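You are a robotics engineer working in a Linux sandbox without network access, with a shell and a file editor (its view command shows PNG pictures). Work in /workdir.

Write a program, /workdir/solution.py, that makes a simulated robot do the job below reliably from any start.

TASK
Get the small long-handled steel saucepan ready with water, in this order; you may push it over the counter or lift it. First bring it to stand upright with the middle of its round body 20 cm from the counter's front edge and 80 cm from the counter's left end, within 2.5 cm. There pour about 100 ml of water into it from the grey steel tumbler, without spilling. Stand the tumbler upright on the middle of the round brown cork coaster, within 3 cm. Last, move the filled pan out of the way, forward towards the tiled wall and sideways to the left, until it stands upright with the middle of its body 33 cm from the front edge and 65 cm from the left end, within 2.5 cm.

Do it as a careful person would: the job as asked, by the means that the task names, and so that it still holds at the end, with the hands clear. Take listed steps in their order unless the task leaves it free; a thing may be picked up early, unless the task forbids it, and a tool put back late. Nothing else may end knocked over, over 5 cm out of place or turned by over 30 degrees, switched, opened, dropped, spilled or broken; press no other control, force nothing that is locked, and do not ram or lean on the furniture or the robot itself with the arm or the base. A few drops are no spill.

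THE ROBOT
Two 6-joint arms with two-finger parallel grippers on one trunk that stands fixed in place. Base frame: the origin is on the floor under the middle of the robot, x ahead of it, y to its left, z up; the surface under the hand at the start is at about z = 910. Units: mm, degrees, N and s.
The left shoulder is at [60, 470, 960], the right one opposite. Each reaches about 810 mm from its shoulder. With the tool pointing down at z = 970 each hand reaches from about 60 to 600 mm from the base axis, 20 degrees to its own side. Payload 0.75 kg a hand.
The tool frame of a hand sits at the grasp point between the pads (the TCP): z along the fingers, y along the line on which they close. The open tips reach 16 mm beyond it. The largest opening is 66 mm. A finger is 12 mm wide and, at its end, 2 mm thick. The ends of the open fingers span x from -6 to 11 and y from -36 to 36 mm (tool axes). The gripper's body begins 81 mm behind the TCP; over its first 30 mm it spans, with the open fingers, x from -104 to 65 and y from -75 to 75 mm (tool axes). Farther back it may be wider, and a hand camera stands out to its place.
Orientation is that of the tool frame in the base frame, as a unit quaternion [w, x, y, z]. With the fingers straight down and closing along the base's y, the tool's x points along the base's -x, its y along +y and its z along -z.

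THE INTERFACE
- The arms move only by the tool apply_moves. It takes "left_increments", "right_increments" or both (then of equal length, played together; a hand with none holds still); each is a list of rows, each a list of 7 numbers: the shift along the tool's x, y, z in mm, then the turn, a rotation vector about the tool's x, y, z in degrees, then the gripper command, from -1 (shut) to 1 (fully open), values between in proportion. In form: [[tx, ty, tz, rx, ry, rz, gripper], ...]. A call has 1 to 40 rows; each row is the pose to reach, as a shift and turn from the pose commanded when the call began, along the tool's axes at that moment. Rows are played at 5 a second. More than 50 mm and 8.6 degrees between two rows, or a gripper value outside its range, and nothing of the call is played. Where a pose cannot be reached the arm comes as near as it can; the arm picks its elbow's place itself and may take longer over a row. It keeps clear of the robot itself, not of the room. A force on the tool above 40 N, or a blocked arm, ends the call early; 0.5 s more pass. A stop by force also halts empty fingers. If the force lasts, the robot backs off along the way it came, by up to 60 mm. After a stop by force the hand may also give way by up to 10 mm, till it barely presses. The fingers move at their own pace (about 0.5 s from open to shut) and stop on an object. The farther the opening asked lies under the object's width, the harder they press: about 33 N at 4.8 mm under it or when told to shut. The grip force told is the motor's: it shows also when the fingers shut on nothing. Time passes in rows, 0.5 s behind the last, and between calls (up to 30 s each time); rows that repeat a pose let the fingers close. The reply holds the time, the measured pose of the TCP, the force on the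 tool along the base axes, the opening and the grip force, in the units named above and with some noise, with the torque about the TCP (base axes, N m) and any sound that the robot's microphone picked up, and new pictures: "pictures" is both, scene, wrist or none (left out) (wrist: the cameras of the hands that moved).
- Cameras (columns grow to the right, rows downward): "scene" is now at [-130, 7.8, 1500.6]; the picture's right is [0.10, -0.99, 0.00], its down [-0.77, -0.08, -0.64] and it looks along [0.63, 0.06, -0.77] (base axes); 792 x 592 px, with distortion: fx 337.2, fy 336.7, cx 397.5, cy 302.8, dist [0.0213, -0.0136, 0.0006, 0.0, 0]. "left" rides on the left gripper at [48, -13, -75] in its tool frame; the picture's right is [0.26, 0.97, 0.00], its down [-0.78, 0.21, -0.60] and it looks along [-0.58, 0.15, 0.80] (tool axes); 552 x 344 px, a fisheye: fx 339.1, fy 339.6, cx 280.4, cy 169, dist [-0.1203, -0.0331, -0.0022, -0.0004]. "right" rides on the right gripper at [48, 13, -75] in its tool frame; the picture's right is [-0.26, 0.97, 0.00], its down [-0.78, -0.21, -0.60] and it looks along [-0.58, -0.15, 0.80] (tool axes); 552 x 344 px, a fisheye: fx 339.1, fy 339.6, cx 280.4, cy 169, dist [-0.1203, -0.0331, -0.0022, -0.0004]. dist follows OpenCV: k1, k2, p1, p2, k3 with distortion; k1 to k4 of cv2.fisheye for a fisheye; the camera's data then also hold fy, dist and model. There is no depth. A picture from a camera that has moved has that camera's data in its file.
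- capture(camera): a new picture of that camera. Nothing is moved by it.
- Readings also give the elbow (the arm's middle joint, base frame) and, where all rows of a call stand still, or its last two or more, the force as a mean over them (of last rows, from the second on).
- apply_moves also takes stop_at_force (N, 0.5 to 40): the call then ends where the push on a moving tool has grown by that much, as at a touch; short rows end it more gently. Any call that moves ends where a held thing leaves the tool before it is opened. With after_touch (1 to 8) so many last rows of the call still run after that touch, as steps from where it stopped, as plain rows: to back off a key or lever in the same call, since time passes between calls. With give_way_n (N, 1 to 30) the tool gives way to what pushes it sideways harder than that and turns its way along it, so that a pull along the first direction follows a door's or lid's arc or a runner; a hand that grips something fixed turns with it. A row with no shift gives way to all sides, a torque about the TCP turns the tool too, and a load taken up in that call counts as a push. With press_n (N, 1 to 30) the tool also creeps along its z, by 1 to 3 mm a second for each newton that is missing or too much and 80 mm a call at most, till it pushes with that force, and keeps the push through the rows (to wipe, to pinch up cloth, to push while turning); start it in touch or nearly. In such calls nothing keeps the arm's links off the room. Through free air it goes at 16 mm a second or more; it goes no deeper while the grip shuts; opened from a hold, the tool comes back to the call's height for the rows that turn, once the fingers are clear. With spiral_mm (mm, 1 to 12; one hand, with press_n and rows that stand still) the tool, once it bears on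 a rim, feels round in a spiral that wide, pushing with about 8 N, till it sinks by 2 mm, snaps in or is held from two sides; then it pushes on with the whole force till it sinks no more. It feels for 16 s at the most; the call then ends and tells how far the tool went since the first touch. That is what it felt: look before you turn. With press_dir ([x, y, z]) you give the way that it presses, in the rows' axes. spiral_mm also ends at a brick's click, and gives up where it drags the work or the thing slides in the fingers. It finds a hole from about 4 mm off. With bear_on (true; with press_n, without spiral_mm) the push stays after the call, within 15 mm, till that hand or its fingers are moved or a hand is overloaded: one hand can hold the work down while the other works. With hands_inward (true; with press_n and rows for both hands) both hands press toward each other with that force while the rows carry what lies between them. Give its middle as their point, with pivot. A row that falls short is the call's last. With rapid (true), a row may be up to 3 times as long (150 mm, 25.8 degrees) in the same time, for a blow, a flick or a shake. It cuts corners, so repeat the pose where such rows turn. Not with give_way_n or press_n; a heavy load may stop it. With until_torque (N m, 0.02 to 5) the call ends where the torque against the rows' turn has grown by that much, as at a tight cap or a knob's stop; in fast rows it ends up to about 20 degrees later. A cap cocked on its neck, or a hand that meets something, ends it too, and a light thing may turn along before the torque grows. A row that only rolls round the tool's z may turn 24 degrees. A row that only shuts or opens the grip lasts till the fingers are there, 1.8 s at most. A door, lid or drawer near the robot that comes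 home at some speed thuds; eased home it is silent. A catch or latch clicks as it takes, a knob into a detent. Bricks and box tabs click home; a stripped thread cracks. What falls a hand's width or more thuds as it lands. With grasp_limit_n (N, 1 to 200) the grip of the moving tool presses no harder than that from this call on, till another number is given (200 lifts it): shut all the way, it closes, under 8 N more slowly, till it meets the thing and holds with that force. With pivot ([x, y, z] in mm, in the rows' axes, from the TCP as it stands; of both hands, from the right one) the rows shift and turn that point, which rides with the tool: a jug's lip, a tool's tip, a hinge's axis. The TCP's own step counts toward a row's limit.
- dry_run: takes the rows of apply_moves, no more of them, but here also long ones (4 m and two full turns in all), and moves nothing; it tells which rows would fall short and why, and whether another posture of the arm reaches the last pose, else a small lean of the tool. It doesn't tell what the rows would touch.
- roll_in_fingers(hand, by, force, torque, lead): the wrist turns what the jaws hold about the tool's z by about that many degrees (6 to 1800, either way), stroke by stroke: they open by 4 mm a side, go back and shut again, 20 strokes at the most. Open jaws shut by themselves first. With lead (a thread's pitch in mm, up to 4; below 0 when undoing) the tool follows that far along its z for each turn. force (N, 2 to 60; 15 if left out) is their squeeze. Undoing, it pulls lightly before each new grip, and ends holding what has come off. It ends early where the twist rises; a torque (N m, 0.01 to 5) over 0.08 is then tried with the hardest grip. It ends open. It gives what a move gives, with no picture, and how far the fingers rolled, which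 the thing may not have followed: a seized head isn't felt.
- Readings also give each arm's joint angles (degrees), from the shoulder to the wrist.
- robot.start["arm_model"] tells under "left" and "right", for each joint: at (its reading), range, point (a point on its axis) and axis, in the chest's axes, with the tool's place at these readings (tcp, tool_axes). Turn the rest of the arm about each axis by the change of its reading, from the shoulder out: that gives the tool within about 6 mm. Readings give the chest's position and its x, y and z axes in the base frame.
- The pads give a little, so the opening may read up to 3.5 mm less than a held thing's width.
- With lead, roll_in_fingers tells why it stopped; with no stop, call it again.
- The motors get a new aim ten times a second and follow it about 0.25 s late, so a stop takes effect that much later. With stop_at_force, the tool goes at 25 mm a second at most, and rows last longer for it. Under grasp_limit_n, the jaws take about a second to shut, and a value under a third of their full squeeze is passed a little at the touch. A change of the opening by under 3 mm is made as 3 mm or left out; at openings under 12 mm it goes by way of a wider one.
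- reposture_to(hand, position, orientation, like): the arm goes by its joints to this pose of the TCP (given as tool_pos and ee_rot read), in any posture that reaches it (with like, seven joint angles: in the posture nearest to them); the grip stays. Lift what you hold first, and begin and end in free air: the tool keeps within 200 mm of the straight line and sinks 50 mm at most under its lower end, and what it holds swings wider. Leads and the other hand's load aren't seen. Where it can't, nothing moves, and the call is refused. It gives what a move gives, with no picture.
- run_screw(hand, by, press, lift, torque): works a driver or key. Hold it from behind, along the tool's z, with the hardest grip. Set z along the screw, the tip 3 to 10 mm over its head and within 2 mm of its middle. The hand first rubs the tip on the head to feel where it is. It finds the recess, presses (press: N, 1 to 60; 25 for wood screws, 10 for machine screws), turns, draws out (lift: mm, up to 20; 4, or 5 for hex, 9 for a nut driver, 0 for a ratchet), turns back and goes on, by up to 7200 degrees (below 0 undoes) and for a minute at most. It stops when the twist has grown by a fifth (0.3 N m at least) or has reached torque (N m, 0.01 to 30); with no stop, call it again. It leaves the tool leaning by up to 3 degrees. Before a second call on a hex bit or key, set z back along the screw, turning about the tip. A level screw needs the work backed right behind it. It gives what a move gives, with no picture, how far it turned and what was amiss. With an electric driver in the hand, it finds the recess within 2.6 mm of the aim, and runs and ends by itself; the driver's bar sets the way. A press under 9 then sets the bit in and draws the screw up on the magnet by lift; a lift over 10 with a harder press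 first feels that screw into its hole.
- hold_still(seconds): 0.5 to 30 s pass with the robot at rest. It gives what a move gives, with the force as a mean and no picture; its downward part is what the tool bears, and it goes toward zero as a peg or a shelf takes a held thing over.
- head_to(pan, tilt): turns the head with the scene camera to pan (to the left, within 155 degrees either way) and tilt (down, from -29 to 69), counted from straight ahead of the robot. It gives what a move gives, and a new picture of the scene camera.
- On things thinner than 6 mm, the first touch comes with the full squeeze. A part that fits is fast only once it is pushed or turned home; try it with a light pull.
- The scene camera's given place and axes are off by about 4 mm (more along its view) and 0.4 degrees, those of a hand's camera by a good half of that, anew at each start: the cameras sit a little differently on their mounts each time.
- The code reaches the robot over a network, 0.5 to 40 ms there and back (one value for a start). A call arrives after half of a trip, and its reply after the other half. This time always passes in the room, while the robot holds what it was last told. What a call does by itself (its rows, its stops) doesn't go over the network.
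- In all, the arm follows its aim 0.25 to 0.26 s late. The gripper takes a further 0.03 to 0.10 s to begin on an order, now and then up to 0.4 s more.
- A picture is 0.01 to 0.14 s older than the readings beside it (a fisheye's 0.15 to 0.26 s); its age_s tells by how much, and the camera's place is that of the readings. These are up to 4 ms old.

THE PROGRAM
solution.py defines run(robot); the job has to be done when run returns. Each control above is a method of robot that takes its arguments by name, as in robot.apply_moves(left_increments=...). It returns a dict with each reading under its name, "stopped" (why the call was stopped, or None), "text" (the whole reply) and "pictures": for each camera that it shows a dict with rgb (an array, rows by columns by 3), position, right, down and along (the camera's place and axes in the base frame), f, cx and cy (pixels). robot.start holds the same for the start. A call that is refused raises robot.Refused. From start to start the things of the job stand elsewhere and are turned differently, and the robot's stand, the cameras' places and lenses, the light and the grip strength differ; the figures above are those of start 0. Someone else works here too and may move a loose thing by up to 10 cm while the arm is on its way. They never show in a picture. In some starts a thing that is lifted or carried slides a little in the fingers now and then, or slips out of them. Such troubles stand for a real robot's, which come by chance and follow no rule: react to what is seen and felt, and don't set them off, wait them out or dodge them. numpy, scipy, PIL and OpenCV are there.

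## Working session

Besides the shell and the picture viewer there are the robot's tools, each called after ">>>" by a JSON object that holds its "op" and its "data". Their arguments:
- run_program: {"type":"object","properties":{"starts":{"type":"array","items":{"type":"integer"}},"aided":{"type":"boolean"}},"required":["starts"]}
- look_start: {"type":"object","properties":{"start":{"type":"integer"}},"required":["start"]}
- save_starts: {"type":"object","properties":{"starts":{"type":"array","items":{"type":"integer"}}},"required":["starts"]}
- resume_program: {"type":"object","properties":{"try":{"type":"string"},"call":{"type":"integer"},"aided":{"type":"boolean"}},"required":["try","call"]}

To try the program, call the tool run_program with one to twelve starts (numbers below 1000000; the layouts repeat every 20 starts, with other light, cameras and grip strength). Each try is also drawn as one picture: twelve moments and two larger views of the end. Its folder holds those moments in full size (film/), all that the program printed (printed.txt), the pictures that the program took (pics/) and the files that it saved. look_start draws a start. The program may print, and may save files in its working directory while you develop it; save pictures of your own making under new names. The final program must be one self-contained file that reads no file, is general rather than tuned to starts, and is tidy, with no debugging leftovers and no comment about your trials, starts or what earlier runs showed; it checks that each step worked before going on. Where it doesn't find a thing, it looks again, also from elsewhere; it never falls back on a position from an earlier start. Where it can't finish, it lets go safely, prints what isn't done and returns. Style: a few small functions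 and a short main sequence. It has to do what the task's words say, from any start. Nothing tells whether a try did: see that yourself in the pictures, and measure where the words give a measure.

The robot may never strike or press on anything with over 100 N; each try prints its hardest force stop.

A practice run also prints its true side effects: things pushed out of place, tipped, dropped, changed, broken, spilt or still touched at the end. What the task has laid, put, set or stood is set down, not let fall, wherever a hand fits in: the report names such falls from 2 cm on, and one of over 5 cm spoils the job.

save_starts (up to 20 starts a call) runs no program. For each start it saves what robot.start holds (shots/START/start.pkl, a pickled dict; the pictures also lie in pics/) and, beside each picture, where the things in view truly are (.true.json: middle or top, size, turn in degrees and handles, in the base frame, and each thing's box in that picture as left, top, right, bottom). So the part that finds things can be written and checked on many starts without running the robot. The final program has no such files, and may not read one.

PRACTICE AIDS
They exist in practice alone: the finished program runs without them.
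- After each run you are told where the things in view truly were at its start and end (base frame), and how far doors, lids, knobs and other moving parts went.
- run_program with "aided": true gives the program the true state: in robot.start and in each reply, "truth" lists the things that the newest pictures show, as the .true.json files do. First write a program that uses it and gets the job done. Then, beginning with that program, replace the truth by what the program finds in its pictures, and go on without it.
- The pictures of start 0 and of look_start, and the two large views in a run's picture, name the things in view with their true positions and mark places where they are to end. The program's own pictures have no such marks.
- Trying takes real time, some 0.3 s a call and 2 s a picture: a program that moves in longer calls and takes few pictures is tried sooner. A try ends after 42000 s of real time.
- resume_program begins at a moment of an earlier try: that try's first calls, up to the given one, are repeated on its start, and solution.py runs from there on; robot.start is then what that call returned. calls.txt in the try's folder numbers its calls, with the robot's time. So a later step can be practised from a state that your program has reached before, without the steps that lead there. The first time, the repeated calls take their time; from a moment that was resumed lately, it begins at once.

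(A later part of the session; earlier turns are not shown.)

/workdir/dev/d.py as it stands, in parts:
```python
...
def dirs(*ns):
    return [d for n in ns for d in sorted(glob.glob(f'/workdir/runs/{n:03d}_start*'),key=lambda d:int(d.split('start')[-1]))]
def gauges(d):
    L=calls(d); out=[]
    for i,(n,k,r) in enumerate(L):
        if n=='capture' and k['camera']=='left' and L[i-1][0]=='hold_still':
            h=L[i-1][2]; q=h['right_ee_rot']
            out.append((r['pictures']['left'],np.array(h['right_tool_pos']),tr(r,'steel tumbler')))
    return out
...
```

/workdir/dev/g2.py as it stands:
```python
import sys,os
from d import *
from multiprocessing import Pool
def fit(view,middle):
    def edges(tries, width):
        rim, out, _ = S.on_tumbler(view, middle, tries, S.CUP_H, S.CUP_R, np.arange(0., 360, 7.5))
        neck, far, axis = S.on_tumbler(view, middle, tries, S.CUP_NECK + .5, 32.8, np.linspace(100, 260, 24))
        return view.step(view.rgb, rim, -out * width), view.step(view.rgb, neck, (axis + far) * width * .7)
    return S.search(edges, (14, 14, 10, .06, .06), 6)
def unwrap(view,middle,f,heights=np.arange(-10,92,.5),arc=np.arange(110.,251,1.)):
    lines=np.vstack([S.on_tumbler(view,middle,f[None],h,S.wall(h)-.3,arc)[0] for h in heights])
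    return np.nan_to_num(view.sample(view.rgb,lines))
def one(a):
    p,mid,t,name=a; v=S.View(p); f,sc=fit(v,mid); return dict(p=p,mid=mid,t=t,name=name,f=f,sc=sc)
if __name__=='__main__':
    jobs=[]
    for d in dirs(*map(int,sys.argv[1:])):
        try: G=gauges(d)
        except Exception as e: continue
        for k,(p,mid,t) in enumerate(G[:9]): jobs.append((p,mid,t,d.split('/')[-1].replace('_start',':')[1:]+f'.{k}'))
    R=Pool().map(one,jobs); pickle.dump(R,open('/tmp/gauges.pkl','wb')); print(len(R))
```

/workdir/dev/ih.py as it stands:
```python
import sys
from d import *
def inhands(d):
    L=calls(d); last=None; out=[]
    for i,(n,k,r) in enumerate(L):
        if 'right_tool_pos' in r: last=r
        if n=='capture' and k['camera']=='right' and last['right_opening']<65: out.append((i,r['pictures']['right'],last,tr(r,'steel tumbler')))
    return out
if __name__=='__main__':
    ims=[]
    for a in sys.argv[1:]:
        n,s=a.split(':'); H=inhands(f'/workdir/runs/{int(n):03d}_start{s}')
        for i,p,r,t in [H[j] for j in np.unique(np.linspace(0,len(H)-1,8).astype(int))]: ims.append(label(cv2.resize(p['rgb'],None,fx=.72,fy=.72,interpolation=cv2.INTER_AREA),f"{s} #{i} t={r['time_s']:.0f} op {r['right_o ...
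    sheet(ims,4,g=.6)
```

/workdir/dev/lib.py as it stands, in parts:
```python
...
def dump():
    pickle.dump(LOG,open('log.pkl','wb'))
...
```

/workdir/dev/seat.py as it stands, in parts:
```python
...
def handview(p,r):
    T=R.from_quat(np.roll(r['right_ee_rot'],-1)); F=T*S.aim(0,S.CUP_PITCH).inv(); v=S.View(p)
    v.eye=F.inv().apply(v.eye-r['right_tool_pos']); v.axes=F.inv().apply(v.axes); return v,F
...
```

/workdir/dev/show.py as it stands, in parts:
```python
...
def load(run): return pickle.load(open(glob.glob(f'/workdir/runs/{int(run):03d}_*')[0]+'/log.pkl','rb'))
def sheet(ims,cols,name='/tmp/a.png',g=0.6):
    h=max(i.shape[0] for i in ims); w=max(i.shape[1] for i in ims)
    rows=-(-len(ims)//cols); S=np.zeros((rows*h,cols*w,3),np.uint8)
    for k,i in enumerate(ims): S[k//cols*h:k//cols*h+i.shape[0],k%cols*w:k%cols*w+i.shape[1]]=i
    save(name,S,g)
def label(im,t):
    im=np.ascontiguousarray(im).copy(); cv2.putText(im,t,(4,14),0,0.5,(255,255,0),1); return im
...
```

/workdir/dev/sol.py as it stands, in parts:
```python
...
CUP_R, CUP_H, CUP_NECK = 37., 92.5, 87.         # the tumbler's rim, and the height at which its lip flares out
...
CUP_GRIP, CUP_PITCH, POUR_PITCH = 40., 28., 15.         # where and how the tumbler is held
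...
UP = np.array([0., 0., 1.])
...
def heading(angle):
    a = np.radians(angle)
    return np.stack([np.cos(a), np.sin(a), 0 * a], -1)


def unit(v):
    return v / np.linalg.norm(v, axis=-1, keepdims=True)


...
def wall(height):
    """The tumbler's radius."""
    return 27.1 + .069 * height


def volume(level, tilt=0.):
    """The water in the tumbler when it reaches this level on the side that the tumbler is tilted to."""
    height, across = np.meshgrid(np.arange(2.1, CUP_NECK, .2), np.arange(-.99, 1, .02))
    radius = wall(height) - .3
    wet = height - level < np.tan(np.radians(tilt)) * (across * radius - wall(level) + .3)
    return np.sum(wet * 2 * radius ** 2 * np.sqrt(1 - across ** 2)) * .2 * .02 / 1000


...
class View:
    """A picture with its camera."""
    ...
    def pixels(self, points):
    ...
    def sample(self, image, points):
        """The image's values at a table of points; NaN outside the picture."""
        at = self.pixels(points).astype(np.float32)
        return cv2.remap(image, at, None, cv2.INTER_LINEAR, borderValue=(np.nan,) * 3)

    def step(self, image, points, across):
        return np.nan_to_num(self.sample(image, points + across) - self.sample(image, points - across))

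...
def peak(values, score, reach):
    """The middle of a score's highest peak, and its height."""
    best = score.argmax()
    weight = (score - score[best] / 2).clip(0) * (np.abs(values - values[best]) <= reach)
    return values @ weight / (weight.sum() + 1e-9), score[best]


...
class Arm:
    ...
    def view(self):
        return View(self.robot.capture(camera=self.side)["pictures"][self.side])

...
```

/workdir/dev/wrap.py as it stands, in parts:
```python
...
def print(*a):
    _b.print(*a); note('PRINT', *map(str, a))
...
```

View /tmp/a.png

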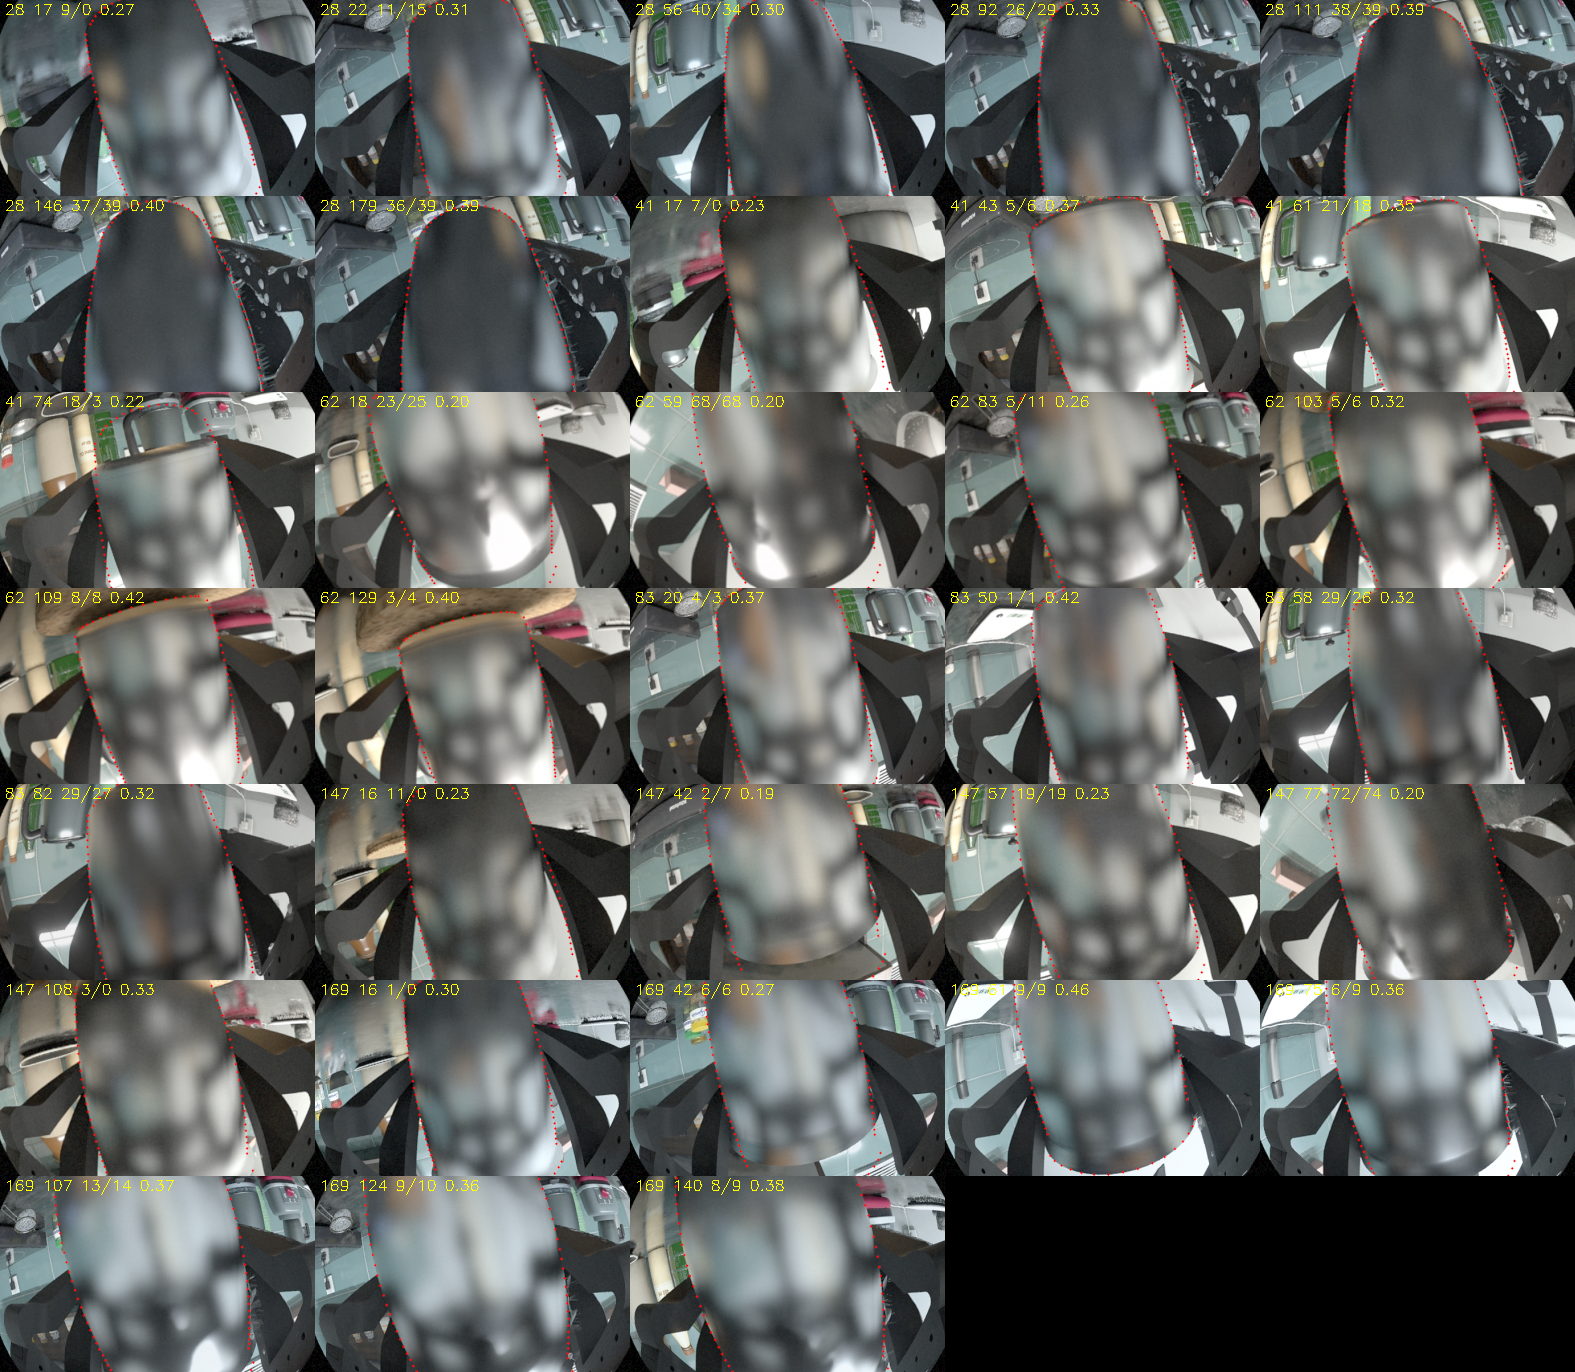

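```bash
cd /workdir/dev; cat > v3.py <<'E'
import cv2, numpy as np
from sol import *
def search(score, starts, spread, blur):
    """Cross-entropy search from each start, with ever less blur; gives the best try and its score."""
    random, ends = np.random.default_rng(0), []
    for mean in starts:
        scatter = np.diag(np.square(spread))
        for width in np.geomspace(blur, 1, 20):
            tries = random.multivariate_normal(mean, scatter, 1500 if width == blur else 400)
            best = tries[score(tries, width).argsort()[-30:]]
            scatter = (scatter + (best - mean).T @ (best - mean) / len(best)) / 2
            mean = best.mean(0)
        ends.append(mean)
    scores = score(np.array(ends), 1)
    return ends[scores.argmax()], scores.max()

class Tumblers:
    def __init__(self, tries, eye):
        self.middle, self.axis = tries[:, None, :3], unit(np.c_[tries[:, 3:], np.ones(len(tries))])[:, None]
        self.side = unit(np.cross(self.axis, eye - self.middle))
        self.near = np.cross(self.side, self.axis)
        up, out = (np.sum((eye - self.middle) * way, -1) for way in (self.axis, self.near))
        self.flank = np.degrees(np.arccos((wall(CUP_GRIP + up) / out).clip(-1, 1)))
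    def at(self, height, radius, angle):
        way = heading(angle) * np.reshape(radius, (-1, 1))
        return self.middle + self.axis * np.reshape(height - CUP_GRIP, (-1, 1)) + self.near * way[..., :1] + self.side * way[..., 1:2]

def curves(view,tries):
    cup=Tumblers(tries,view.eye); hs=np.linspace(3,86,28); arc=np.linspace(-60,60,16)
    return [cup.at(hs,wall(hs)+.3,cup.flank),cup.at(hs,wall(hs)+.3,-cup.flank),cup.at(1.2,25.5,arc),cup.at(CUP_H,CUP_R,arc)]

def outline(view, starts, spread, blur=5, base=.3, lat=.02):
    g=np.log(view.rgb+25); hp=cv2.GaussianBlur(g,(0,0),1.)-cv2.GaussianBlur(g,(0,0),2.5)
    gx,gy=(np.abs(cv2.Sobel(hp,-1,*o)).mean(2) for o in((1,0),(0,1)))
    c=3*np.median(gx); M=np.dstack([gx-.7*gy,gy-.7*gx]).clip(0); M=M/(M+c)
    def score(tries,sig):
        m=cv2.GaussianBlur(M,(0,0),sig); tot=0; L=0
        for P,k in zip(curves(view,tries),(0,0,1,1)):
            px=view.pixels(P); ln=np.linalg.norm(np.gradient(px,axis=1),axis=2)
            s=cv2.remap(m,px.astype(np.float32),None,cv2.INTER_LINEAR,borderValue=(np.nan,)*2)[...,k]
            tot=tot+np.nan_to_num((s-base*(1-.05*sig))*ln).sum(1)
        return tot/700-.002*np.sum(((tries-np.mean(starts,0))/spread)[:,[1,4]]**2,1)
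    return search(score,starts,spread,blur)
E
cat > seat3.py <<'E'
import sys
from d import *
from ih import inhands
from seat import handview
from multiprocessing import Pool
import v3
def draw(view,f):
    im=view.rgb.astype(np.uint8).copy()
    for u,v in view.pixels(np.hstack(v3.curves(view,f[None]))[0]): cv2.circle(im,(int(round(u)),int(round(v))),2,(255,0,0),-1)
    return im
def one(a):
    name,(i,p,r,t)=a; v,F=handview(p,r); f,sc=v3.outline(v,[[-6,0,z,0,0] for z in(-38,-24,-8,10,26)],[8,1.5,4,.2,.02])
    ax=F.apply(S.unit(np.r_[f[3:],1])); tilt=np.degrees(np.arccos(ax[2]))
    rel=F.inv().apply(np.array(t['centre'])-r['right_tool_pos'])
    print(name,i,'op',r['right_opening'],'fit',f[:3],np.degrees(np.arctan(f[3:])),f'sc {sc:.2f} tilt {tilt:.0f} true',t['tilt'],rel.round(),'<<<' if abs(tilt-t['tilt'])>5 else '',flush=True)
    return label(cv2.resize(draw(v,f),None,fx=.57,fy=.57,interpolation=cv2.INTER_AREA),f'{name} {i} {tilt:.0f}/{t["tilt"]} {sc:.2f}')
if __name__=='__main__':
    J=[(d.split('start')[-1],h) for d in dirs(*map(int,sys.argv[1:])) for h in inhands(d)]
    ims=Pool(2).map(one,J); sheet(ims[::2],5,g=.6)
E
time python seat3.py 16 | sort -n -s -k1,1 -k2,2
```

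```text
28 17 op 58.8 fit [-2.6  0.1  3.1] [-5.9  5.4] sc 0.23 tilt 8 true 0 [ -5. -18.  12.] <<<
28 20 op 58.5 fit [-0.3 -1.5  4.2] [-2.8  0.6] sc 0.26 tilt 3 true 5 [ -2. -12.  19.] 
28 22 op 58.2 fit [-0.6 -0.8  5.2] [-9.5 -0.2] sc 0.31 tilt 11 true 15 [ -1. -13.  20.] 
28 42 op 58.2 fit [ 0.1 -1.   3.7] [-9.8 -0.3] sc 0.31 tilt 10 true 13 [ -2. -14.  18.] 
28 56 op 58.1 fit [-3.2 -0.4  2.7] [-24.4   1.3] sc 0.29 tilt 39 true 34 [ -8. -11.   6.] 
28 76 op 58.0 fit [-0.8 -1.   1.7] [-22.1  -0.1] sc 0.33 tilt 22 true 25 [ -6. -14.  17.] 
28 92 op 57.8 fit [-2.3 -1.   3.3] [-26.3   0.3] sc 0.33 tilt 26 true 29 [ -6. -13.  18.] 
28 97 op 57.1 fit [-8.1 -1.3  7.6] [-31.2  -0.1] sc 0.40 tilt 30 true 31 [-12.  -8.  19.] 
28 111 op 56.7 fit [-8.7 -0.9  8.2] [-37.9   0.6] sc 0.39 tilt 38 true 39 [-15. -13.  23.] 
28 129 op 56.7 fit [-9.3 -0.6  8.4] [-37.6   0.8] sc 0.37 tilt 37 true 39 [-15. -13.  22.] 
28 146 op 56.7 fit [-11.   -0.2   9.5] [-36.7  -0.5] sc 0.40 tilt 37 true 39 [-15. -13.  22.] 
28 162 op 56.1 fit [-10.   -1.   10.9] [-36.5  -0.3] sc 0.38 tilt 36 true 38 [-16. -13.  25.] 
28 179 op 56.1 fit [-11.6  -0.6  12.2] [-35.6  -0.8] sc 0.38 tilt 36 true 39 [-17. -13.  25.] 
28 195 op 56.1 fit [-11.5  -1.   12.6] [-36.   -0.3] sc 0.38 tilt 36 true 39 [-17. -13.  25.] 
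41 17 op 58.2 fit [ 0.8 -0.6  2.9] [ 2.1 -0.3] sc 0.26 tilt 2 true 0 [ -1. -17.  20.] 
41 21 op 56.7 fit [-1.9  0.2  8. ] [4.9 0.8] sc 0.41 tilt 4 true 4 [ 3. -5. 17.] 
41 43 op 56.7 fit [-1.8  0.4  8.2] [5.1 1.1] sc 0.38 tilt 5 true 6 [ 3. -5. 16.] 
41 49 op 55.9 fit [-4.6 -0.9 10. ] [6.  1.1] sc 0.41 tilt 8 true 10 [-10. -15.  15.] 
41 61 op 55.6 fit [-3.7 -0.3  8.9] [6.1 1.1] sc 0.36 tilt 18 true 18 [ -5. -25.   6.] 
41 70 op 54.1 fit [-3.2  0.3 19.4] [4.  0.3] sc 0.36 tilt 5 true 5 [ 1. -5. 29.] 
41 74 op 53.0 fit [-4.1 -0.7 26.9] [2.  0.3] sc 0.32 tilt 2 true 3 [ -4. -10.  38.] 
62 16 op 58.6 fit [-1.8 -1.4  1.3] [-5.1  3.4] sc 0.30 tilt 7 true 0 [ 5.  0. 13.] <<<
62 18 op 61.1 fit [-20.2  -1.7 -25.3] [24.  -1.6] sc 0.30 tilt 26 true 25 [-16.   2. -19.] 
62 45 op 61.1 fit [-15.4  -0.9  -9.3] [23.1 -1.4] sc 0.18 tilt 22 true 23 [-15.   4. -19.] 
62 59 op 60.3 fit [-15.1  -0.5 -23.5] [16.1 -1.5] sc 0.25 tilt 68 true 68 [-11.  -5. -17.] 
62 72 op 60.1 fit [-14.5  -0.4 -23. ] [16.  -1.7] sc 0.23 tilt 73 true 73 [-11.  -5. -17.] 
62 83 op 59.0 fit [ -8.8  -1.6 -16.2] [ 9.1 -0.3] sc 0.27 tilt 10 true 11 [-6.  3. -9.] 
62 87 op 58.6 fit [ -8.4  -2.3 -13.5] [ 8.2 -0.5] sc 0.31 tilt 8 true 8 [-5.  2. -6.] 
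62 103 op 58.0 fit [-8.4 -2.1 -9. ] [ 9.2 -0.1] sc 0.31 tilt 5 true 6 [-3.  3.  2.] 
62 105 op 56.7 fit [-7.  -2.2  2.3] [ 9.1 -0.2] sc 0.36 tilt 5 true 7 [-2.  3. 11.] 
62 109 op 55.6 fit [-5.7 -2.4 10.1] [10.9 -0.1] sc 0.42 tilt 6 true 8 [ 0.  2. 20.] 
62 111 op 54.6 fit [-5.  -2.3 15.1] [2.4 0.4] sc 0.36 tilt 5 true 5 [-3.  2. 21.] 
62 129 op 54.4 fit [-4.6 -2.3 17.1] [3.8 0. ] sc 0.40 tilt 3 true 4 [-0.  3. 25.] 
83 16 op 57.4 fit [-0.4  0.9  2.6] [ 1.  -1.3] sc 0.37 tilt 2 true 0 [-3. -6. 14.] 
83 20 op 56.4 fit [-3.1  1.5  2.7] [-0.5 -1.3] sc 0.36 tilt 4 true 3 [-5. -1. 12.] 
83 44 op 56.4 fit [-3.6  2.   2.8] [-1. -1.] sc 0.37 tilt 2 true 1 [-5. -2. 12.] 
83 50 op 56.1 fit [-3.   0.2  4. ] [-2.9 -1.5] sc 0.41 tilt 2 true 1 [-10.  -6.  13.] 
83 53 op 55.5 fit [-4.8  0.2  6.1] [-6.4 -1.5] sc 0.44 tilt 6 true 6 [-12.  -5.  15.] 
83 58 op 55.2 fit [-5.7  1.2  5. ] [-11.9   1.5] sc 0.32 tilt 29 true 26 [-11.  -9.  13.] 
83 68 op 54.6 fit [-8.   0.5  7. ] [-10.9  -1.1] sc 0.42 tilt 13 true 13 [-15.  -6.  16.] 
83 82 op 54.6 fit [-8.7  1.1  7.4] [-10.8  -1.1] sc 0.33 tilt 26 true 27 [-13.  -9.  14.] 
83 93 op 54.6 fit [-7.8  1.1  6.5] [-11.1  -0.5] sc 0.38 tilt 10 true 10 [-14.  -4.  17.] 
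147 16 op 58.4 fit [-4.5  2.   3.6] [-9.   3.5] sc 0.20 tilt 10 true 0 [15. 16. 11.] <<<
147 18 op 63.2 fit [ -6.2   0.3 -31.4] [2.7 0.5] sc 0.36 tilt 5 true 10 [  3.  10. -32.] <<<
147 42 op 63.2 fit [ -6.3   0.8 -31.1] [2.7 1. ] sc 0.27 tilt 2 true 7 [  1.  12. -31.] 
147 48 op 61.2 fit [-10.7  -0.1 -10. ] [3.7 0. ] sc 0.27 tilt 5 true 10 [ -3.  -1. -26.] 
147 57 op 59.6 fit [-11.5   0.4 -19. ] [5.4 0.9] sc 0.27 tilt 17 true 19 [ -4.   3. -15.] 
147 61 op 59.3 fit [-11.2   0.4 -19.8] [4.5 1. ] sc 0.24 tilt 65 true 67 [ -1.   2. -11.] 
147 77 op 59.3 fit [-11.6   0.2 -19.4] [5.1 0.9] sc 0.21 tilt 71 true 74 [ -1.   2. -11.] 
147 90 op 59.3 fit [-12.1   1.5 -11.1] [5.4 0.6] sc 0.28 tilt 6 true 8 [ -2.  13. -18.] 
147 108 op 57.3 fit [-10.8   0.6  -6.3] [-0.7 -1.2] sc 0.33 tilt 3 true 0 [ 0. 17. -1.] 
147 112 op 57.0 fit [-10.9   0.5  -6.9] [-0.1 -1.2] sc 0.33 tilt 2 true 0 [ 1. 17.  0.] 
169 16 op 58.8 fit [ 0.6  1.7 -0.4] [ 0.4 -1.2] sc 0.30 tilt 1 true 0 [3. 1. 9.] 
169 18 op 62.1 fit [ -6.7   1.7 -28.6] [ 6.2 -0. ] sc 0.41 tilt 8 true 9 [ -5.   1. -23.] 
169 42 op 62.1 fit [ -6.8   2.4 -28.4] [ 6.4 -0.2] sc 0.36 tilt 5 true 6 [ -5.   2. -23.] 
169 56 op 61.8 fit [ -6.3   0.9 -28.1] [4.2 1. ] sc 0.35 tilt 74 true 75 [ -5.  -3. -22.] 
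169 61 op 61.2 fit [-10.6   1.  -26.5] [10.1 -1.2] sc 0.46 tilt 9 true 9 [-10.  -3. -19.] 
169 72 op 60.9 fit [-11.8   1.8 -25.2] [7.9 0.9] sc 0.38 tilt 18 true 18 [ -9.  -3. -17.] 
169 75 op 60.3 fit [-14.    1.2 -22.6] [ 9.4 -1.3] sc 0.36 tilt 8 true 9 [-14.  -3. -16.] 
169 91 op 59.4 fit [-17.    3.2  -4.2] [13.1 -0.3] sc 0.35 tilt 13 true 14 [-14.   2. -15.] 
169 107 op 58.2 fit [-21.1   3.4  -4.8] [12.5 -0.4] sc 0.37 tilt 13 true 14 [-19.   2. -11.] 
169 111 op 57.0 fit [-22.7   1.7  -3.3] [ 9.8 -0.6] sc 0.39 tilt 11 true 11 [-23.  -2.  -4.] 
169 124 op 56.7 fit [-24.9   2.6  -2.8] [ 8.6 -0.2] sc 0.35 tilt 9 true 10 [-22.   2.  -5.] 
169 127 op 56.4 fit [-24.4   1.7  -9.7] [8.3 0.6] sc 0.35 tilt 9 true 10 [-22.   1.  -4.] 
169 140 op 56.1 fit [-25.6   2.3  -6.1] [11.  0.] sc 0.34 tilt 8 true 9 [-23.   2.  -1.] 
169 145 op 52.5 fit [-26.2   2.3  11.3] [ 3.7 -0.7] sc 0.40 tilt 1 true 1 [-24.   3.  19.] 
real	0m20.146s
user	0m36.164s
sys	0m0.332s
```

```bash
cd /workdir/dev; cat >> v3.py <<'E'

def soft(steps, knee):
    steps = steps.mean(-1)
    return np.mean(steps / (np.abs(steps) + knee), -1)

def rim_score(view, cup, width):
    round_, far = np.arange(0., 360, 7.5), np.linspace(100, 260, 24)
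    rim = cup.at(CUP_H, CUP_R, round_); out = rim - cup.at(CUP_H, CUP_R - 1, round_)
    neck = cup.at(CUP_NECK + .5, 32.8, far); up = cup.at(CUP_NECK + 1.2, 33.5, far) - neck
    return soft(np.hstack([view.step(view.rgb, rim, -out * width * .7), view.step(view.rgb, neck, up * width * .7)]), 12)

def about_rim(t):
    t = t.copy(); t[:, :3] -= (CUP_H - CUP_GRIP) * unit(np.c_[t[:, 3:5], np.ones(len(t))]); return t

def rim(view, middle):
    top = np.r_[middle + (CUP_H - CUP_GRIP) * UP, 0, 0]
    starts = [top + [x, y, 0, 0, 0] for x in (-9, 9) for y in (-9, 9)]
    f, s = search(lambda t, w: rim_score(view, Tumblers(about_rim(t), view.eye), w), starts, [9, 9, 10, .08, .08], 7)
    return about_rim(f[None])[0], s
E
cat > g5.py <<'E'
from g2 import *
import v3
def one(r):
    v=S.View(r['p']); f,s=v3.rim(v,r['mid']); r=dict(r); r['F']=f; r['S']=s; return r
if __name__=='__main__':
    R=pickle.load(open('/tmp/gauges.pkl','rb')); R=Pool(2).map(one,R); pickle.dump(R,open('/tmp/gauges2.pkl','wb'))
    for r in R:
        if abs(r['S']-r['sc'])>.02 or r['S']<.66: print(r['name'],r['t']['tilt'],f"{r['sc']:.2f} -> {r['S']:.2f}",r['F'][:3]-r['mid'],np.degrees(np.arctan(r['F'][3:])))
E
time python g5.py
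```

```text
12:7.0 3 0.70 -> 0.73 [-5.3 10.3  3.1] [-3.3  1.9]
13:16.0 4 0.70 -> 0.75 [-10.   -5.3  12.3] [-3.5 -2. ]
13:19.2 1 0.77 -> 0.79 [17.5  5.7 -3.2] [-1.6 -1.3]
14:6.0 2 0.65 -> 0.77 [ 3.8 -6.1  6.7] [0.2 2.9]
15:25.1 8 0.60 -> 0.76 [13.8  8.   6.4] [-4.7 -9.6]
15:35.1 16 0.59 -> 0.59 [-1.7 -0.7 12.9] [ -2.5 -16.4]
15:35.2 16 0.38 -> 0.48 [-15.7  11.3  31.9] [ 5.4 -7.9]
15:35.3 16 0.44 -> 0.57 [-0.5 -2.2 10.4] [ -2.7 -15.7]
15:35.4 15 0.55 -> 0.55 [-2.7  1.5 15.1] [ -2.6 -16.5]
15:35.5 15 0.49 -> 0.51 [-12.9   9.   28.1] [ 3.9 -8.3]
15:35.6 15 0.62 -> 0.62 [-0.5 -2.  11. ] [ -2.7 -15.2]
15:35.7 16 0.35 -> 0.56 [ 0.1 -3.3  9.5] [ -3.6 -15.4]
15:35.8 16 0.38 -> 0.48 [-11.7   9.8  27.6] [  2.6 -13.9]
15:38.0 4 0.73 -> 0.77 [ 4.1 -0.3 -1.8] [1.7 3.4]
15:62.3 9 0.56 -> 0.56 [-20.4 -14.3  16.1] [ 0.7 -7.7]
15:62.4 9 0.56 -> 0.57 [-19.3 -15.2  13.5] [ 1.1 -8. ]
15:83.1 9 0.62 -> 0.63 [-3.   4.7 19.5] [  0.9 -12. ]
15:83.2 11 0.43 -> 0.52 [-11.   13.7  41.3] [  4.9 -14.3]
15:83.3 11 0.60 -> 0.62 [-3.9  0.  26.4] [  0.  -14.5]
15:104.1 1 0.59 -> 0.76 [13.6 12.  10.5] [-5.8 -3.2]
15:104.3 1 0.57 -> 0.75 [12.8 10.4  9.5] [-4.8 -1.8]
15:126.0 2 0.67 -> 0.76 [ 7.3 -3.1  6.6] [-1.7  2.1]
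15:169.0 9 0.67 -> 0.75 [  2.6 -18.3 -14.5] [-2.1  9. ]
16:28.0 15 0.56 -> 0.61 [ 6.5  2.2 14.9] [ -1.1 -15.7]
16:28.1 15 0.64 -> 0.64 [ 5.   2.  15.6] [ -0.4 -15.7]
16:28.2 24 0.39 -> 0.40 [ 4.4  4.1 17.4] [ -7.7 -11.4]
16:28.3 24 0.38 -> 0.45 [-0.3 11.1 27.3] [-18.5 -19.8]
16:28.4 24 0.35 -> 0.39 [ 9.4 -1.9  8.7] [ -8.5 -18.3]
16:28.5 23 0.43 -> 0.44 [ 5.7  0.3 13.7] [ -7.5 -13.1]
16:28.6 23 0.36 -> 0.38 [ 0.5 10.  27.2] [-18.9 -19.1]
16:28.7 23 0.34 -> 0.43 [-2.2 22.9 38.2] [ -2.  -14.4]
16:28.8 32 0.31 -> 0.36 [ 2.2  2.3 23.3] [ -0.4 -19.4]
16:83.1 10 0.61 -> 0.61 [-3.1  2.7 17.4] [ -0.1 -12.8]
16:83.3 11 0.62 -> 0.62 [-0.6 -5.6  7.8] [-0.4 -9.3]
16:147.0 9 0.64 -> 0.64 [ -9.7  -2.1 -22.4] [1.3 5.8]
16:147.1 8 0.60 -> 0.69 [ -8.   -5.6 -26.4] [0.1 7.8]
16:147.3 10 0.65 -> 0.71 [-10.6  -5.5 -18.5] [1.4 7.7]
16:147.5 9 0.63 -> 0.71 [ -8.5  -5.7 -19.4] [-0.5  7.2]
16:169.8 11 0.67 -> 0.79 [ -3.2 -29.   -1.8] [ 1.4 11.9]
real	0m25.481s
user	0m49.157s
sys	0m0.675s
```

```bash
cd /workdir/dev; cat > g6.py <<'E'
from g2 import *
import v3
from sol import wall,unit
R=pickle.load(open('/tmp/gauges2.pkl','rb'))
R=[r for r in R if r['t']['tilt']<=6 and r['S']>.68]
print(len(R))
ims=[]
for r in R:
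    v=S.View(r['p']); f=r['F'].copy(); f[:3]-=r['mid']
    u=unwrap(v,r['mid'],f,np.arange(-8,72,.5),np.arange(130.,231,1.))[::-1]
    u=(u*(130/np.median(u))).clip(0,255).astype(np.uint8); u=cv2.resize(u,None,fx=1.3,fy=1.6)
    for h in range(0,70,10): u[int((71.5-h)*3.2),:6]=(255,0,0)
    ims.append(label(u,f"{r['name']} {r['t']['tilt']}"))
sheet(ims,12,g=1.2)
E
python g6.py
```

```text
55
```

View /tmp/a.png

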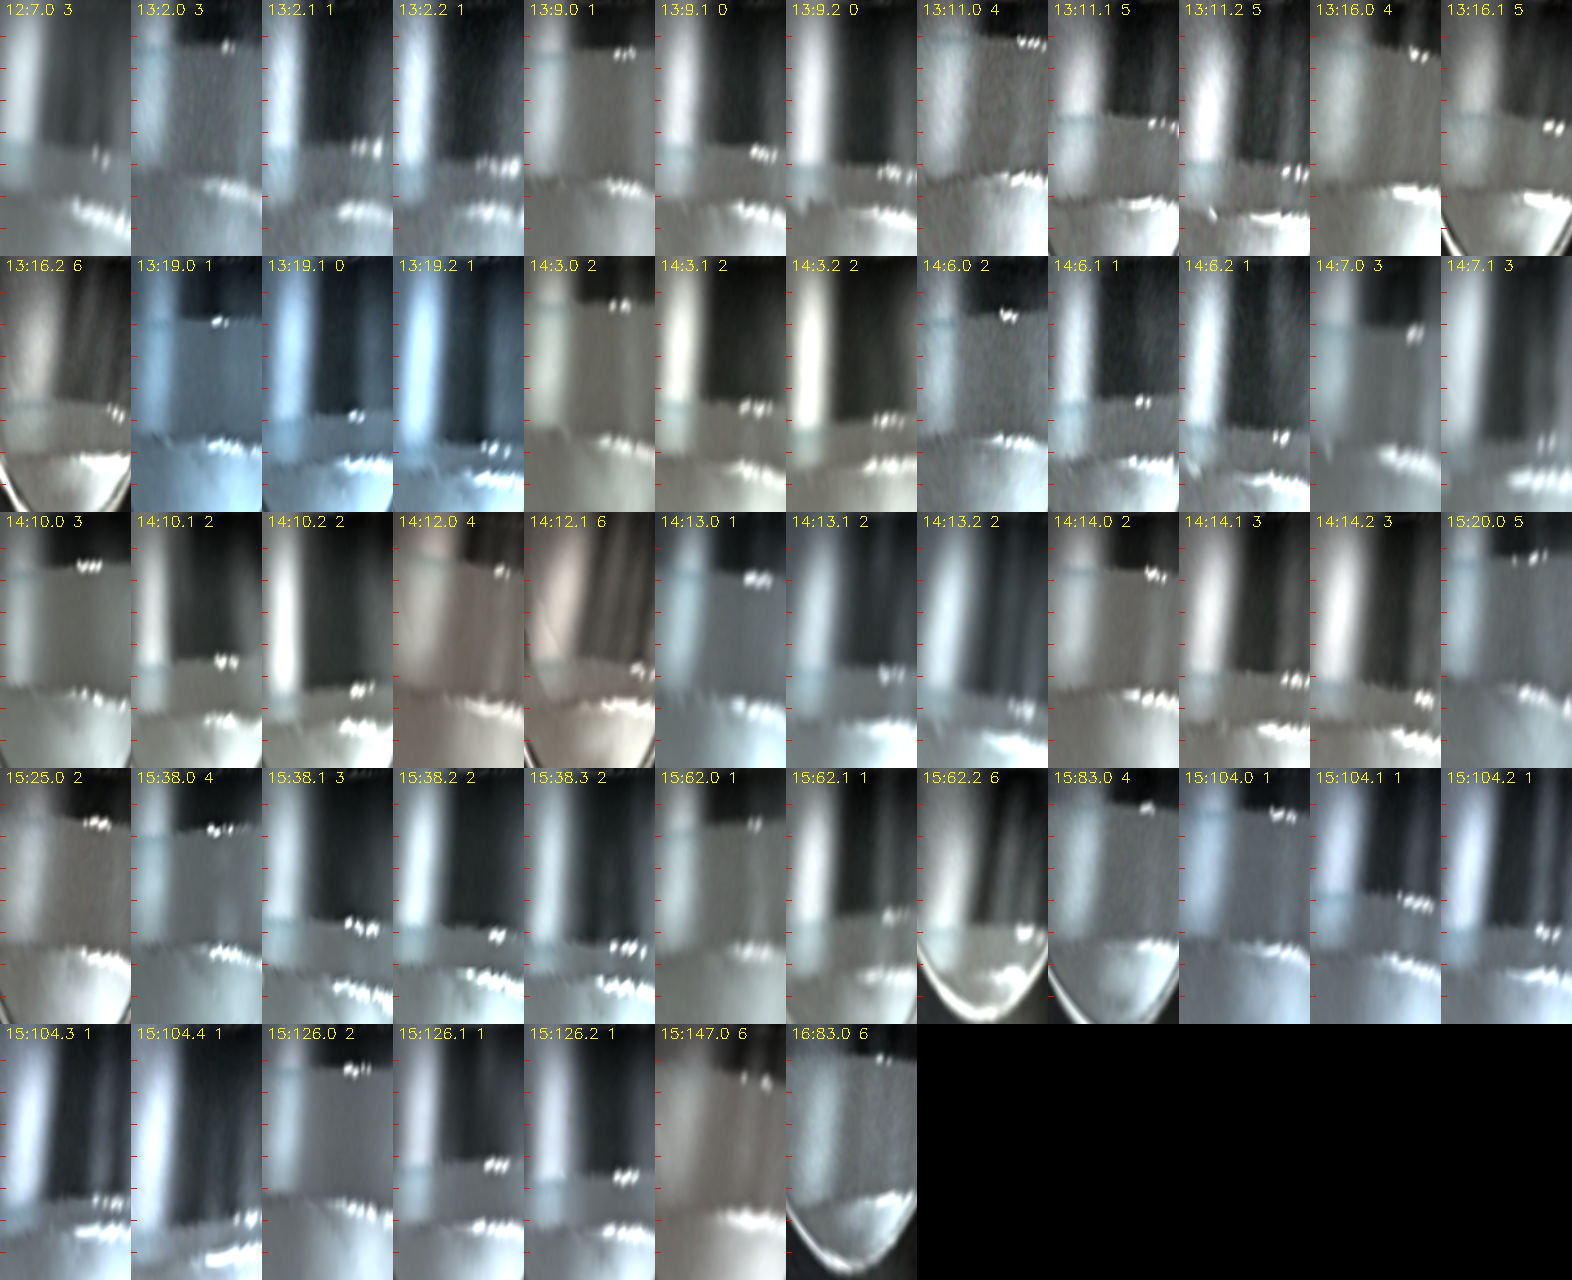

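```bash
cd /workdir/dev; cat >> v3.py <<'E'

def level_curves(view, t, hb):
    cup, level, arc = Tumblers(about_rim(t[:, :5]), view.eye), t[:, 5:], np.linspace(160, 215, 16)
    steep = np.abs(np.sum(unit(cup.at(level, wall(level), 180.) - view.eye) * cup.axis, -1))
    raised = (level - hb) * (1 - steep / np.sqrt(1.33 ** 2 - 1 + steep ** 2))
    return cup, cup.at(level, wall(level) - .3, arc), cup.at(hb + raised, wall(hb) - .3, arc)

def _at(self, height, radius, angle):
    way = heading(np.asarray(angle)) * np.asarray(radius)[..., None]
    return self.middle + self.axis * (np.asarray(height)[..., None] - CUP_GRIP) + self.near * way[..., :1] + self.side * way[..., 1:2]
Tumblers.at = _at

def level(view, f, highest, hb=2., wl=.5):
    t0 = np.r_[f[:3] + (CUP_H - CUP_GRIP) * unit(np.r_[f[3:], 1]), f[3:]]
    light = np.log(view.rgb + 10)
    def parts(t, w):
        cup, water, bottom = level_curves(view, t, hb)
        return rim_score(view, cup, (1 + w) / 2), *(soft(view.step(light, e, -cup.axis * 1.5 * w), .12) for e in (water, bottom))
    def score(t, w):
        a, b, c = parts(t, w); return a + wl * (b + c) / 2
    t, s = search(score, [np.r_[t0, h] for h in np.arange(highest - 3, 6, -8.)], [.3, .3, .5, .02, .02, 3], 2.5)
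    return t, [float(x[0]) for x in parts(t[None], 1)], t0
E
cat > g7.py <<'E'
from g2 import *
import v3
HB=float(sys.argv[1])
def old(view,f):
    heights, arc = np.arange(3., 72, .25), np.arange(160., 206, 1.5)
    lines=v3.Tumblers(f[None],view.eye).at(heights[:,None],S.wall(heights)[:,None]-.3,arc)
    dark = np.percentile(np.nan_to_num(view.sample(view.rgb, lines)).mean(2), 25, axis=1) + 1
    return S.peak(heights[8:-8], np.log(dark[:-16] / dark[16:]), 3)
def one(r):
    v=S.View(r['p']); t,p,t0=v3.level(v,r['F'],68,HB); o=old(v,r['F'])
    return f"{r['name']:9s} t{r['t']['tilt']} S{r['S']:.2f} old {o[0]:.1f} ({o[1]:.2f}) new {t[5]:.1f} d {t[5]-o[0]:+.1f} ml {S.volume(t[5]):.0f} parts {p[0]:.2f} {p[1]:.2f} {p[2]:.2f} dlean {np.degrees(t[3:5]-t0[3:5])}",t[5]-o[0],t[5]
if __name__=='__main__':
    R=[r for r in pickle.load(open('/tmp/gauges2.pkl','rb')) if r['t']['tilt']<=9 and r['S']>.68]
    O=Pool(2).map(one,R)
    for o in O: print(o[0])
    d,l=np.array([o[1:] for o in O]).T; print('full',np.median(d[l>45]),'low',np.median(d[l<45]))
E
time python g7.py 2
```

```text
12:7.0    t3 S0.73 old 25.5 (0.29) new 25.4 d -0.1 ml 57 parts 0.73 0.60 0.57 dlean [0.3 0.6]
13:2.0    t3 S0.80 old 58.8 (1.06) new 59.5 d +0.7 ml 151 parts 0.80 0.77 0.59 dlean [ 0.4 -0.3]
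13:2.1    t1 S0.79 old 27.4 (0.58) new 70.0 d +42.6 ml 184 parts 0.78 0.69 0.71 dlean [-2.6  1.8]
13:2.2    t1 S0.79 old 21.8 (0.57) new 73.1 d +51.2 ml 193 parts 0.79 0.71 0.71 dlean [-0.  0.]
13:9.0    t1 S0.84 old 56.8 (1.05) new 58.4 d +1.6 ml 148 parts 0.83 0.76 0.58 dlean [ 0.6 -1.2]
13:9.1    t0 S0.83 old 26.4 (0.77) new 71.0 d +44.6 ml 187 parts 0.81 0.66 0.69 dlean [-0.9  2.2]
13:9.2    t0 S0.82 old 20.4 (0.82) new 20.8 d +0.5 ml 45 parts 0.82 0.70 0.60 dlean [-0.  -0.3]
13:11.0   t4 S0.81 old 60.7 (1.23) new 60.3 d -0.5 ml 153 parts 0.80 0.71 0.68 dlean [-0.6 -1.6]
13:11.1   t5 S0.85 old 35.5 (0.76) new 2.2 d -33.3 ml 0 parts 0.83 0.72 0.72 dlean [-2.1  1.4]
13:11.2   t5 S0.83 old 21.0 (0.65) new 2.1 d -18.9 ml 0 parts 0.82 0.74 0.74 dlean [-0.7  0.5]
13:16.0   t4 S0.75 old 57.5 (0.83) new 58.7 d +1.3 ml 149 parts 0.74 0.64 0.68 dlean [ 0.4 -2.6]
13:16.1   t5 S0.76 old 35.3 (0.47) new 2.6 d -32.7 ml 1 parts 0.74 0.68 0.67 dlean [-1.7  2.8]
13:16.2   t6 S0.80 old 26.2 (0.45) new 2.4 d -23.8 ml 1 parts 0.78 0.70 0.69 dlean [-1.5  1.8]
13:19.0   t1 S0.78 old 52.7 (1.05) new 53.8 d +1.1 ml 134 parts 0.78 0.73 0.74 dlean [ 0.7 -0.9]
13:19.1   t0 S0.77 old 22.5 (0.71) new 73.0 d +50.6 ml 193 parts 0.77 0.75 0.68 dlean [-0.  -0.1]
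13:19.2   t1 S0.79 old 13.1 (0.84) new 14.7 d +1.6 ml 30 parts 0.79 0.73 0.61 dlean [ 0.3 -0.5]
14:1.1    t9 S0.77 old 7.6 (0.48) new 2.3 d -5.3 ml 1 parts 0.76 0.62 0.62 dlean [-2.   0.4]
14:3.0    t2 S0.83 old 57.8 (0.92) new 59.0 d +1.2 ml 150 parts 0.82 0.73 0.54 dlean [ 1.2 -0. ]
14:3.1    t2 S0.81 old 26.7 (0.71) new 70.9 d +44.2 ml 186 parts 0.80 0.74 0.74 dlean [-1.6  2. ]
14:3.2    t2 S0.80 old 20.5 (0.66) new 73.5 d +53.0 ml 195 parts 0.79 0.69 0.74 dlean [-0.5 -1.7]
14:6.0    t2 S0.77 old 54.2 (1.06) new 54.7 d +0.5 ml 137 parts 0.77 0.76 0.66 dlean [ 0.4 -0.6]
14:6.1    t1 S0.79 old 27.5 (0.76) new 28.5 d +1.0 ml 64 parts 0.78 0.72 0.68 dlean [-0.6 -1.2]
14:6.2    t1 S0.80 old 17.8 (0.73) new 20.6 d +2.8 ml 44 parts 0.79 0.74 0.72 dlean [ 0.7 -0.9]
14:7.0    t3 S0.75 old 49.9 (0.61) new 51.7 d +1.8 ml 129 parts 0.75 0.64 0.60 dlean [ 0.7 -0.8]
14:7.1    t3 S0.78 old 14.2 (0.44) new 16.0 d +1.8 ml 33 parts 0.78 0.63 0.60 dlean [-0.1 -0.8]
14:10.0   t3 S0.80 old 55.4 (1.05) new 57.0 d +1.6 ml 144 parts 0.80 0.80 0.65 dlean [ 1.  -0.7]
14:10.1   t2 S0.80 old 26.1 (0.62) new 72.4 d +46.3 ml 191 parts 0.79 0.78 0.77 dlean [-1.5  0.8]
14:10.2   t2 S0.80 old 16.8 (0.67) new 17.6 d +0.8 ml 37 parts 0.80 0.79 0.66 dlean [-0.5 -1.1]
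14:12.0   t4 S0.78 old 55.6 (0.69) new 56.3 d +0.6 ml 142 parts 0.78 0.61 0.63 dlean [ 0.6 -0.9]
14:12.1   t6 S0.79 old 25.3 (0.29) new 2.4 d -23.0 ml 1 parts 0.79 0.70 0.70 dlean [-2.7  2.7]
14:12.2   t7 S0.76 old 17.8 (0.29) new 2.4 d -15.4 ml 1 parts 0.75 0.69 0.68 dlean [-0.8  1.4]
14:13.0   t1 S0.75 old 53.2 (0.91) new 55.3 d +2.0 ml 139 parts 0.74 0.62 0.59 dlean [ 1.  -0.8]
14:13.1   t2 S0.76 old 23.5 (0.62) new 25.1 d +1.6 ml 56 parts 0.75 0.62 0.64 dlean [ 0.  -0.9]
14:13.2   t2 S0.75 old 14.6 (0.44) new 2.1 d -12.5 ml 0 parts 0.75 0.65 0.65 dlean [0.1 0.3]
14:14.0   t2 S0.82 old 54.1 (1.15) new 53.5 d -0.5 ml 134 parts 0.82 0.62 0.63 dlean [-0.2 -0.7]
14:14.1   t3 S0.81 old 21.5 (0.67) new 23.1 d +1.6 ml 51 parts 0.81 0.61 0.61 dlean [ 0.4 -0.7]
14:14.2   t3 S0.81 old 16.8 (0.58) new 2.2 d -14.6 ml 0 parts 0.81 0.66 0.66 dlean [-0.2  0.4]
15:20.0   t5 S0.81 old 58.4 (1.00) new 58.9 d +0.5 ml 149 parts 0.81 0.71 0.60 dlean [0.3 0.2]
15:20.1   t8 S0.81 old 22.4 (0.59) new 71.4 d +48.9 ml 188 parts 0.81 0.58 0.70 dlean [-0.4  0.7]
15:25.0   t2 S0.78 old 56.5 (1.35) new 57.5 d +1.0 ml 146 parts 0.77 0.71 0.69 dlean [ 0.9 -1.4]
15:25.1   t8 S0.76 old 27.4 (0.61) new 28.0 d +0.6 ml 63 parts 0.75 0.63 0.70 dlean [ 0.7 -0.3]
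15:28.1   t8 S0.78 old 37.4 (0.68) new 39.9 d +2.5 ml 95 parts 0.78 0.80 0.50 dlean [ 0.7 -0.4]
15:28.2   t8 S0.80 old 23.3 (0.45) new 71.4 d +48.1 ml 188 parts 0.79 0.80 0.77 dlean [-1.3 -0.8]
15:35.0   t7 S0.70 old 57.1 (0.79) new 59.9 d +2.8 ml 152 parts 0.64 0.72 0.63 dlean [ 0.1 -4.5]
15:38.0   t4 S0.77 old 53.1 (1.15) new 53.2 d +0.0 ml 133 parts 0.77 0.80 0.65 dlean [ 0.  -0.2]
15:38.1   t3 S0.80 old 24.2 (0.87) new 70.8 d +46.6 ml 186 parts 0.80 0.69 0.77 dlean [-0.7  1.1]
15:38.2   t2 S0.81 old 22.1 (0.77) new 72.5 d +50.4 ml 192 parts 0.81 0.70 0.75 dlean [ 0.2 -0. ]
15:38.3   t2 S0.81 old 17.3 (0.64) new 18.0 d +0.7 ml 38 parts 0.81 0.77 0.67 dlean [ 0.1 -0.3]
15:41.1   t9 S0.78 old 69.7 (0.46) new 2.2 d -67.4 ml 0 parts 0.77 0.60 0.60 dlean [-3.3 -0.9]
15:62.0   t1 S0.81 old 55.2 (0.93) new 56.2 d +1.0 ml 142 parts 0.80 0.72 0.51 dlean [-0.1 -1. ]
15:62.1   t1 S0.79 old 26.2 (0.60) new 72.9 d +46.7 ml 193 parts 0.79 0.67 0.64 dlean [-1.1  1.2]
15:62.2   t6 S0.72 old 22.9 (0.47) new 22.5 d -0.4 ml 49 parts 0.72 0.61 0.53 dlean [-0.4 -0.2]
15:62.5   t9 S0.73 old 18.0 (0.85) new 50.7 d +32.7 ml 126 parts 0.72 0.39 0.45 dlean [-0.6  0.4]
15:83.0   t4 S0.78 old 61.0 (1.32) new 61.7 d +0.7 ml 158 parts 0.77 0.73 0.62 dlean [ 0.8 -1.5]
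15:104.0  t1 S0.76 old 59.2 (1.19) new 60.5 d +1.3 ml 154 parts 0.76 0.69 0.61 dlean [1.  0.2]
15:104.1  t1 S0.76 old 32.8 (0.71) new 30.3 d -2.5 ml 70 parts 0.75 0.66 0.59 dlean [-0.5  1. ]
15:104.2  t1 S0.76 old 22.5 (0.65) new 20.9 d -1.6 ml 45 parts 0.75 0.69 0.66 dlean [-0.5  0.2]
15:104.3  t1 S0.75 old 17.5 (0.69) new 15.4 d -2.1 ml 32 parts 0.74 0.75 0.62 dlean [-1.3 -0.1]
15:104.4  t1 S0.75 old 9.1 (0.60) new 15.2 d +6.1 ml 31 parts 0.74 0.75 0.66 dlean [ 0.5 -2.5]
15:126.0  t2 S0.76 old 58.9 (1.22) new 59.7 d +0.8 ml 152 parts 0.76 0.77 0.66 dlean [ 0.5 -0.4]
15:126.1  t1 S0.78 old 29.3 (0.66) new 29.3 d -0.1 ml 66 parts 0.77 0.70 0.69 dlean [-0.8 -0.6]
15:126.2  t1 S0.76 old 25.2 (0.63) new 71.7 d +46.5 ml 189 parts 0.75 0.71 0.62 dlean [-0.8  1.3]
15:147.0  t6 S0.73 old 57.2 (0.75) new 59.3 d +2.1 ml 151 parts 0.72 0.65 0.68 dlean [ 0.8 -2. ]
15:147.1  t9 S0.73 old 29.7 (0.37) new 2.6 d -27.0 ml 1 parts 0.70 0.68 0.68 dlean [-2.6  1.9]
15:169.0  t9 S0.75 old 49.7 (0.45) new 50.6 d +0.9 ml 125 parts 0.75 0.69 0.50 dlean [ 0.8 -0.5]
15:169.1  t8 S0.81 old 69.4 (0.36) new 67.9 d -1.6 ml 177 parts 0.80 0.51 0.63 dlean [-3.2 -0.2]
15:169.2  t8 S0.77 old 68.8 (0.32) new 69.6 d +0.8 ml 182 parts 0.77 0.54 0.50 dlean [ 0.5 -1. ]
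15:169.3  t8 S0.80 old 18.8 (0.46) new 71.4 d +52.6 ml 188 parts 0.80 0.69 0.72 dlean [-1.1 -2.2]
16:41.0   t9 S0.76 old 52.8 (0.74) new 52.1 d -0.7 ml 129 parts 0.76 0.74 0.48 dlean [-0.2  0.4]
16:41.1   t8 S0.77 old 8.9 (0.54) new 2.4 d -6.6 ml 1 parts 0.75 0.68 0.68 dlean [-2.9  0.9]
16:83.0   t6 S0.69 old 62.3 (1.08) new 63.4 d +1.2 ml 163 parts 0.66 0.78 0.62 dlean [ 0.4 -3.2]
16:147.1  t8 S0.69 old 56.9 (0.50) new 54.3 d -2.6 ml 136 parts 0.69 0.67 0.48 dlean [-0.8  1.4]
16:147.5  t9 S0.71 old 18.8 (0.26) new 75.2 d +56.4 ml 200 parts 0.68 0.57 0.49 dlean [4.5 0.6]
16:169.0  t8 S0.79 old 48.0 (0.62) new 51.0 d +3.0 ml 126 parts 0.79 0.69 0.40 dlean [ 1.  -1.1]
16:169.1  t9 S0.80 old 16.4 (0.30) new 71.6 d +55.1 ml 189 parts 0.80 0.50 0.44 dlean [ 0.9 -0.9]
full 1.58069308730758 low -1.0157547454840543
real	0m51.572s
user	1m34.046s
sys	0m1.592s
```

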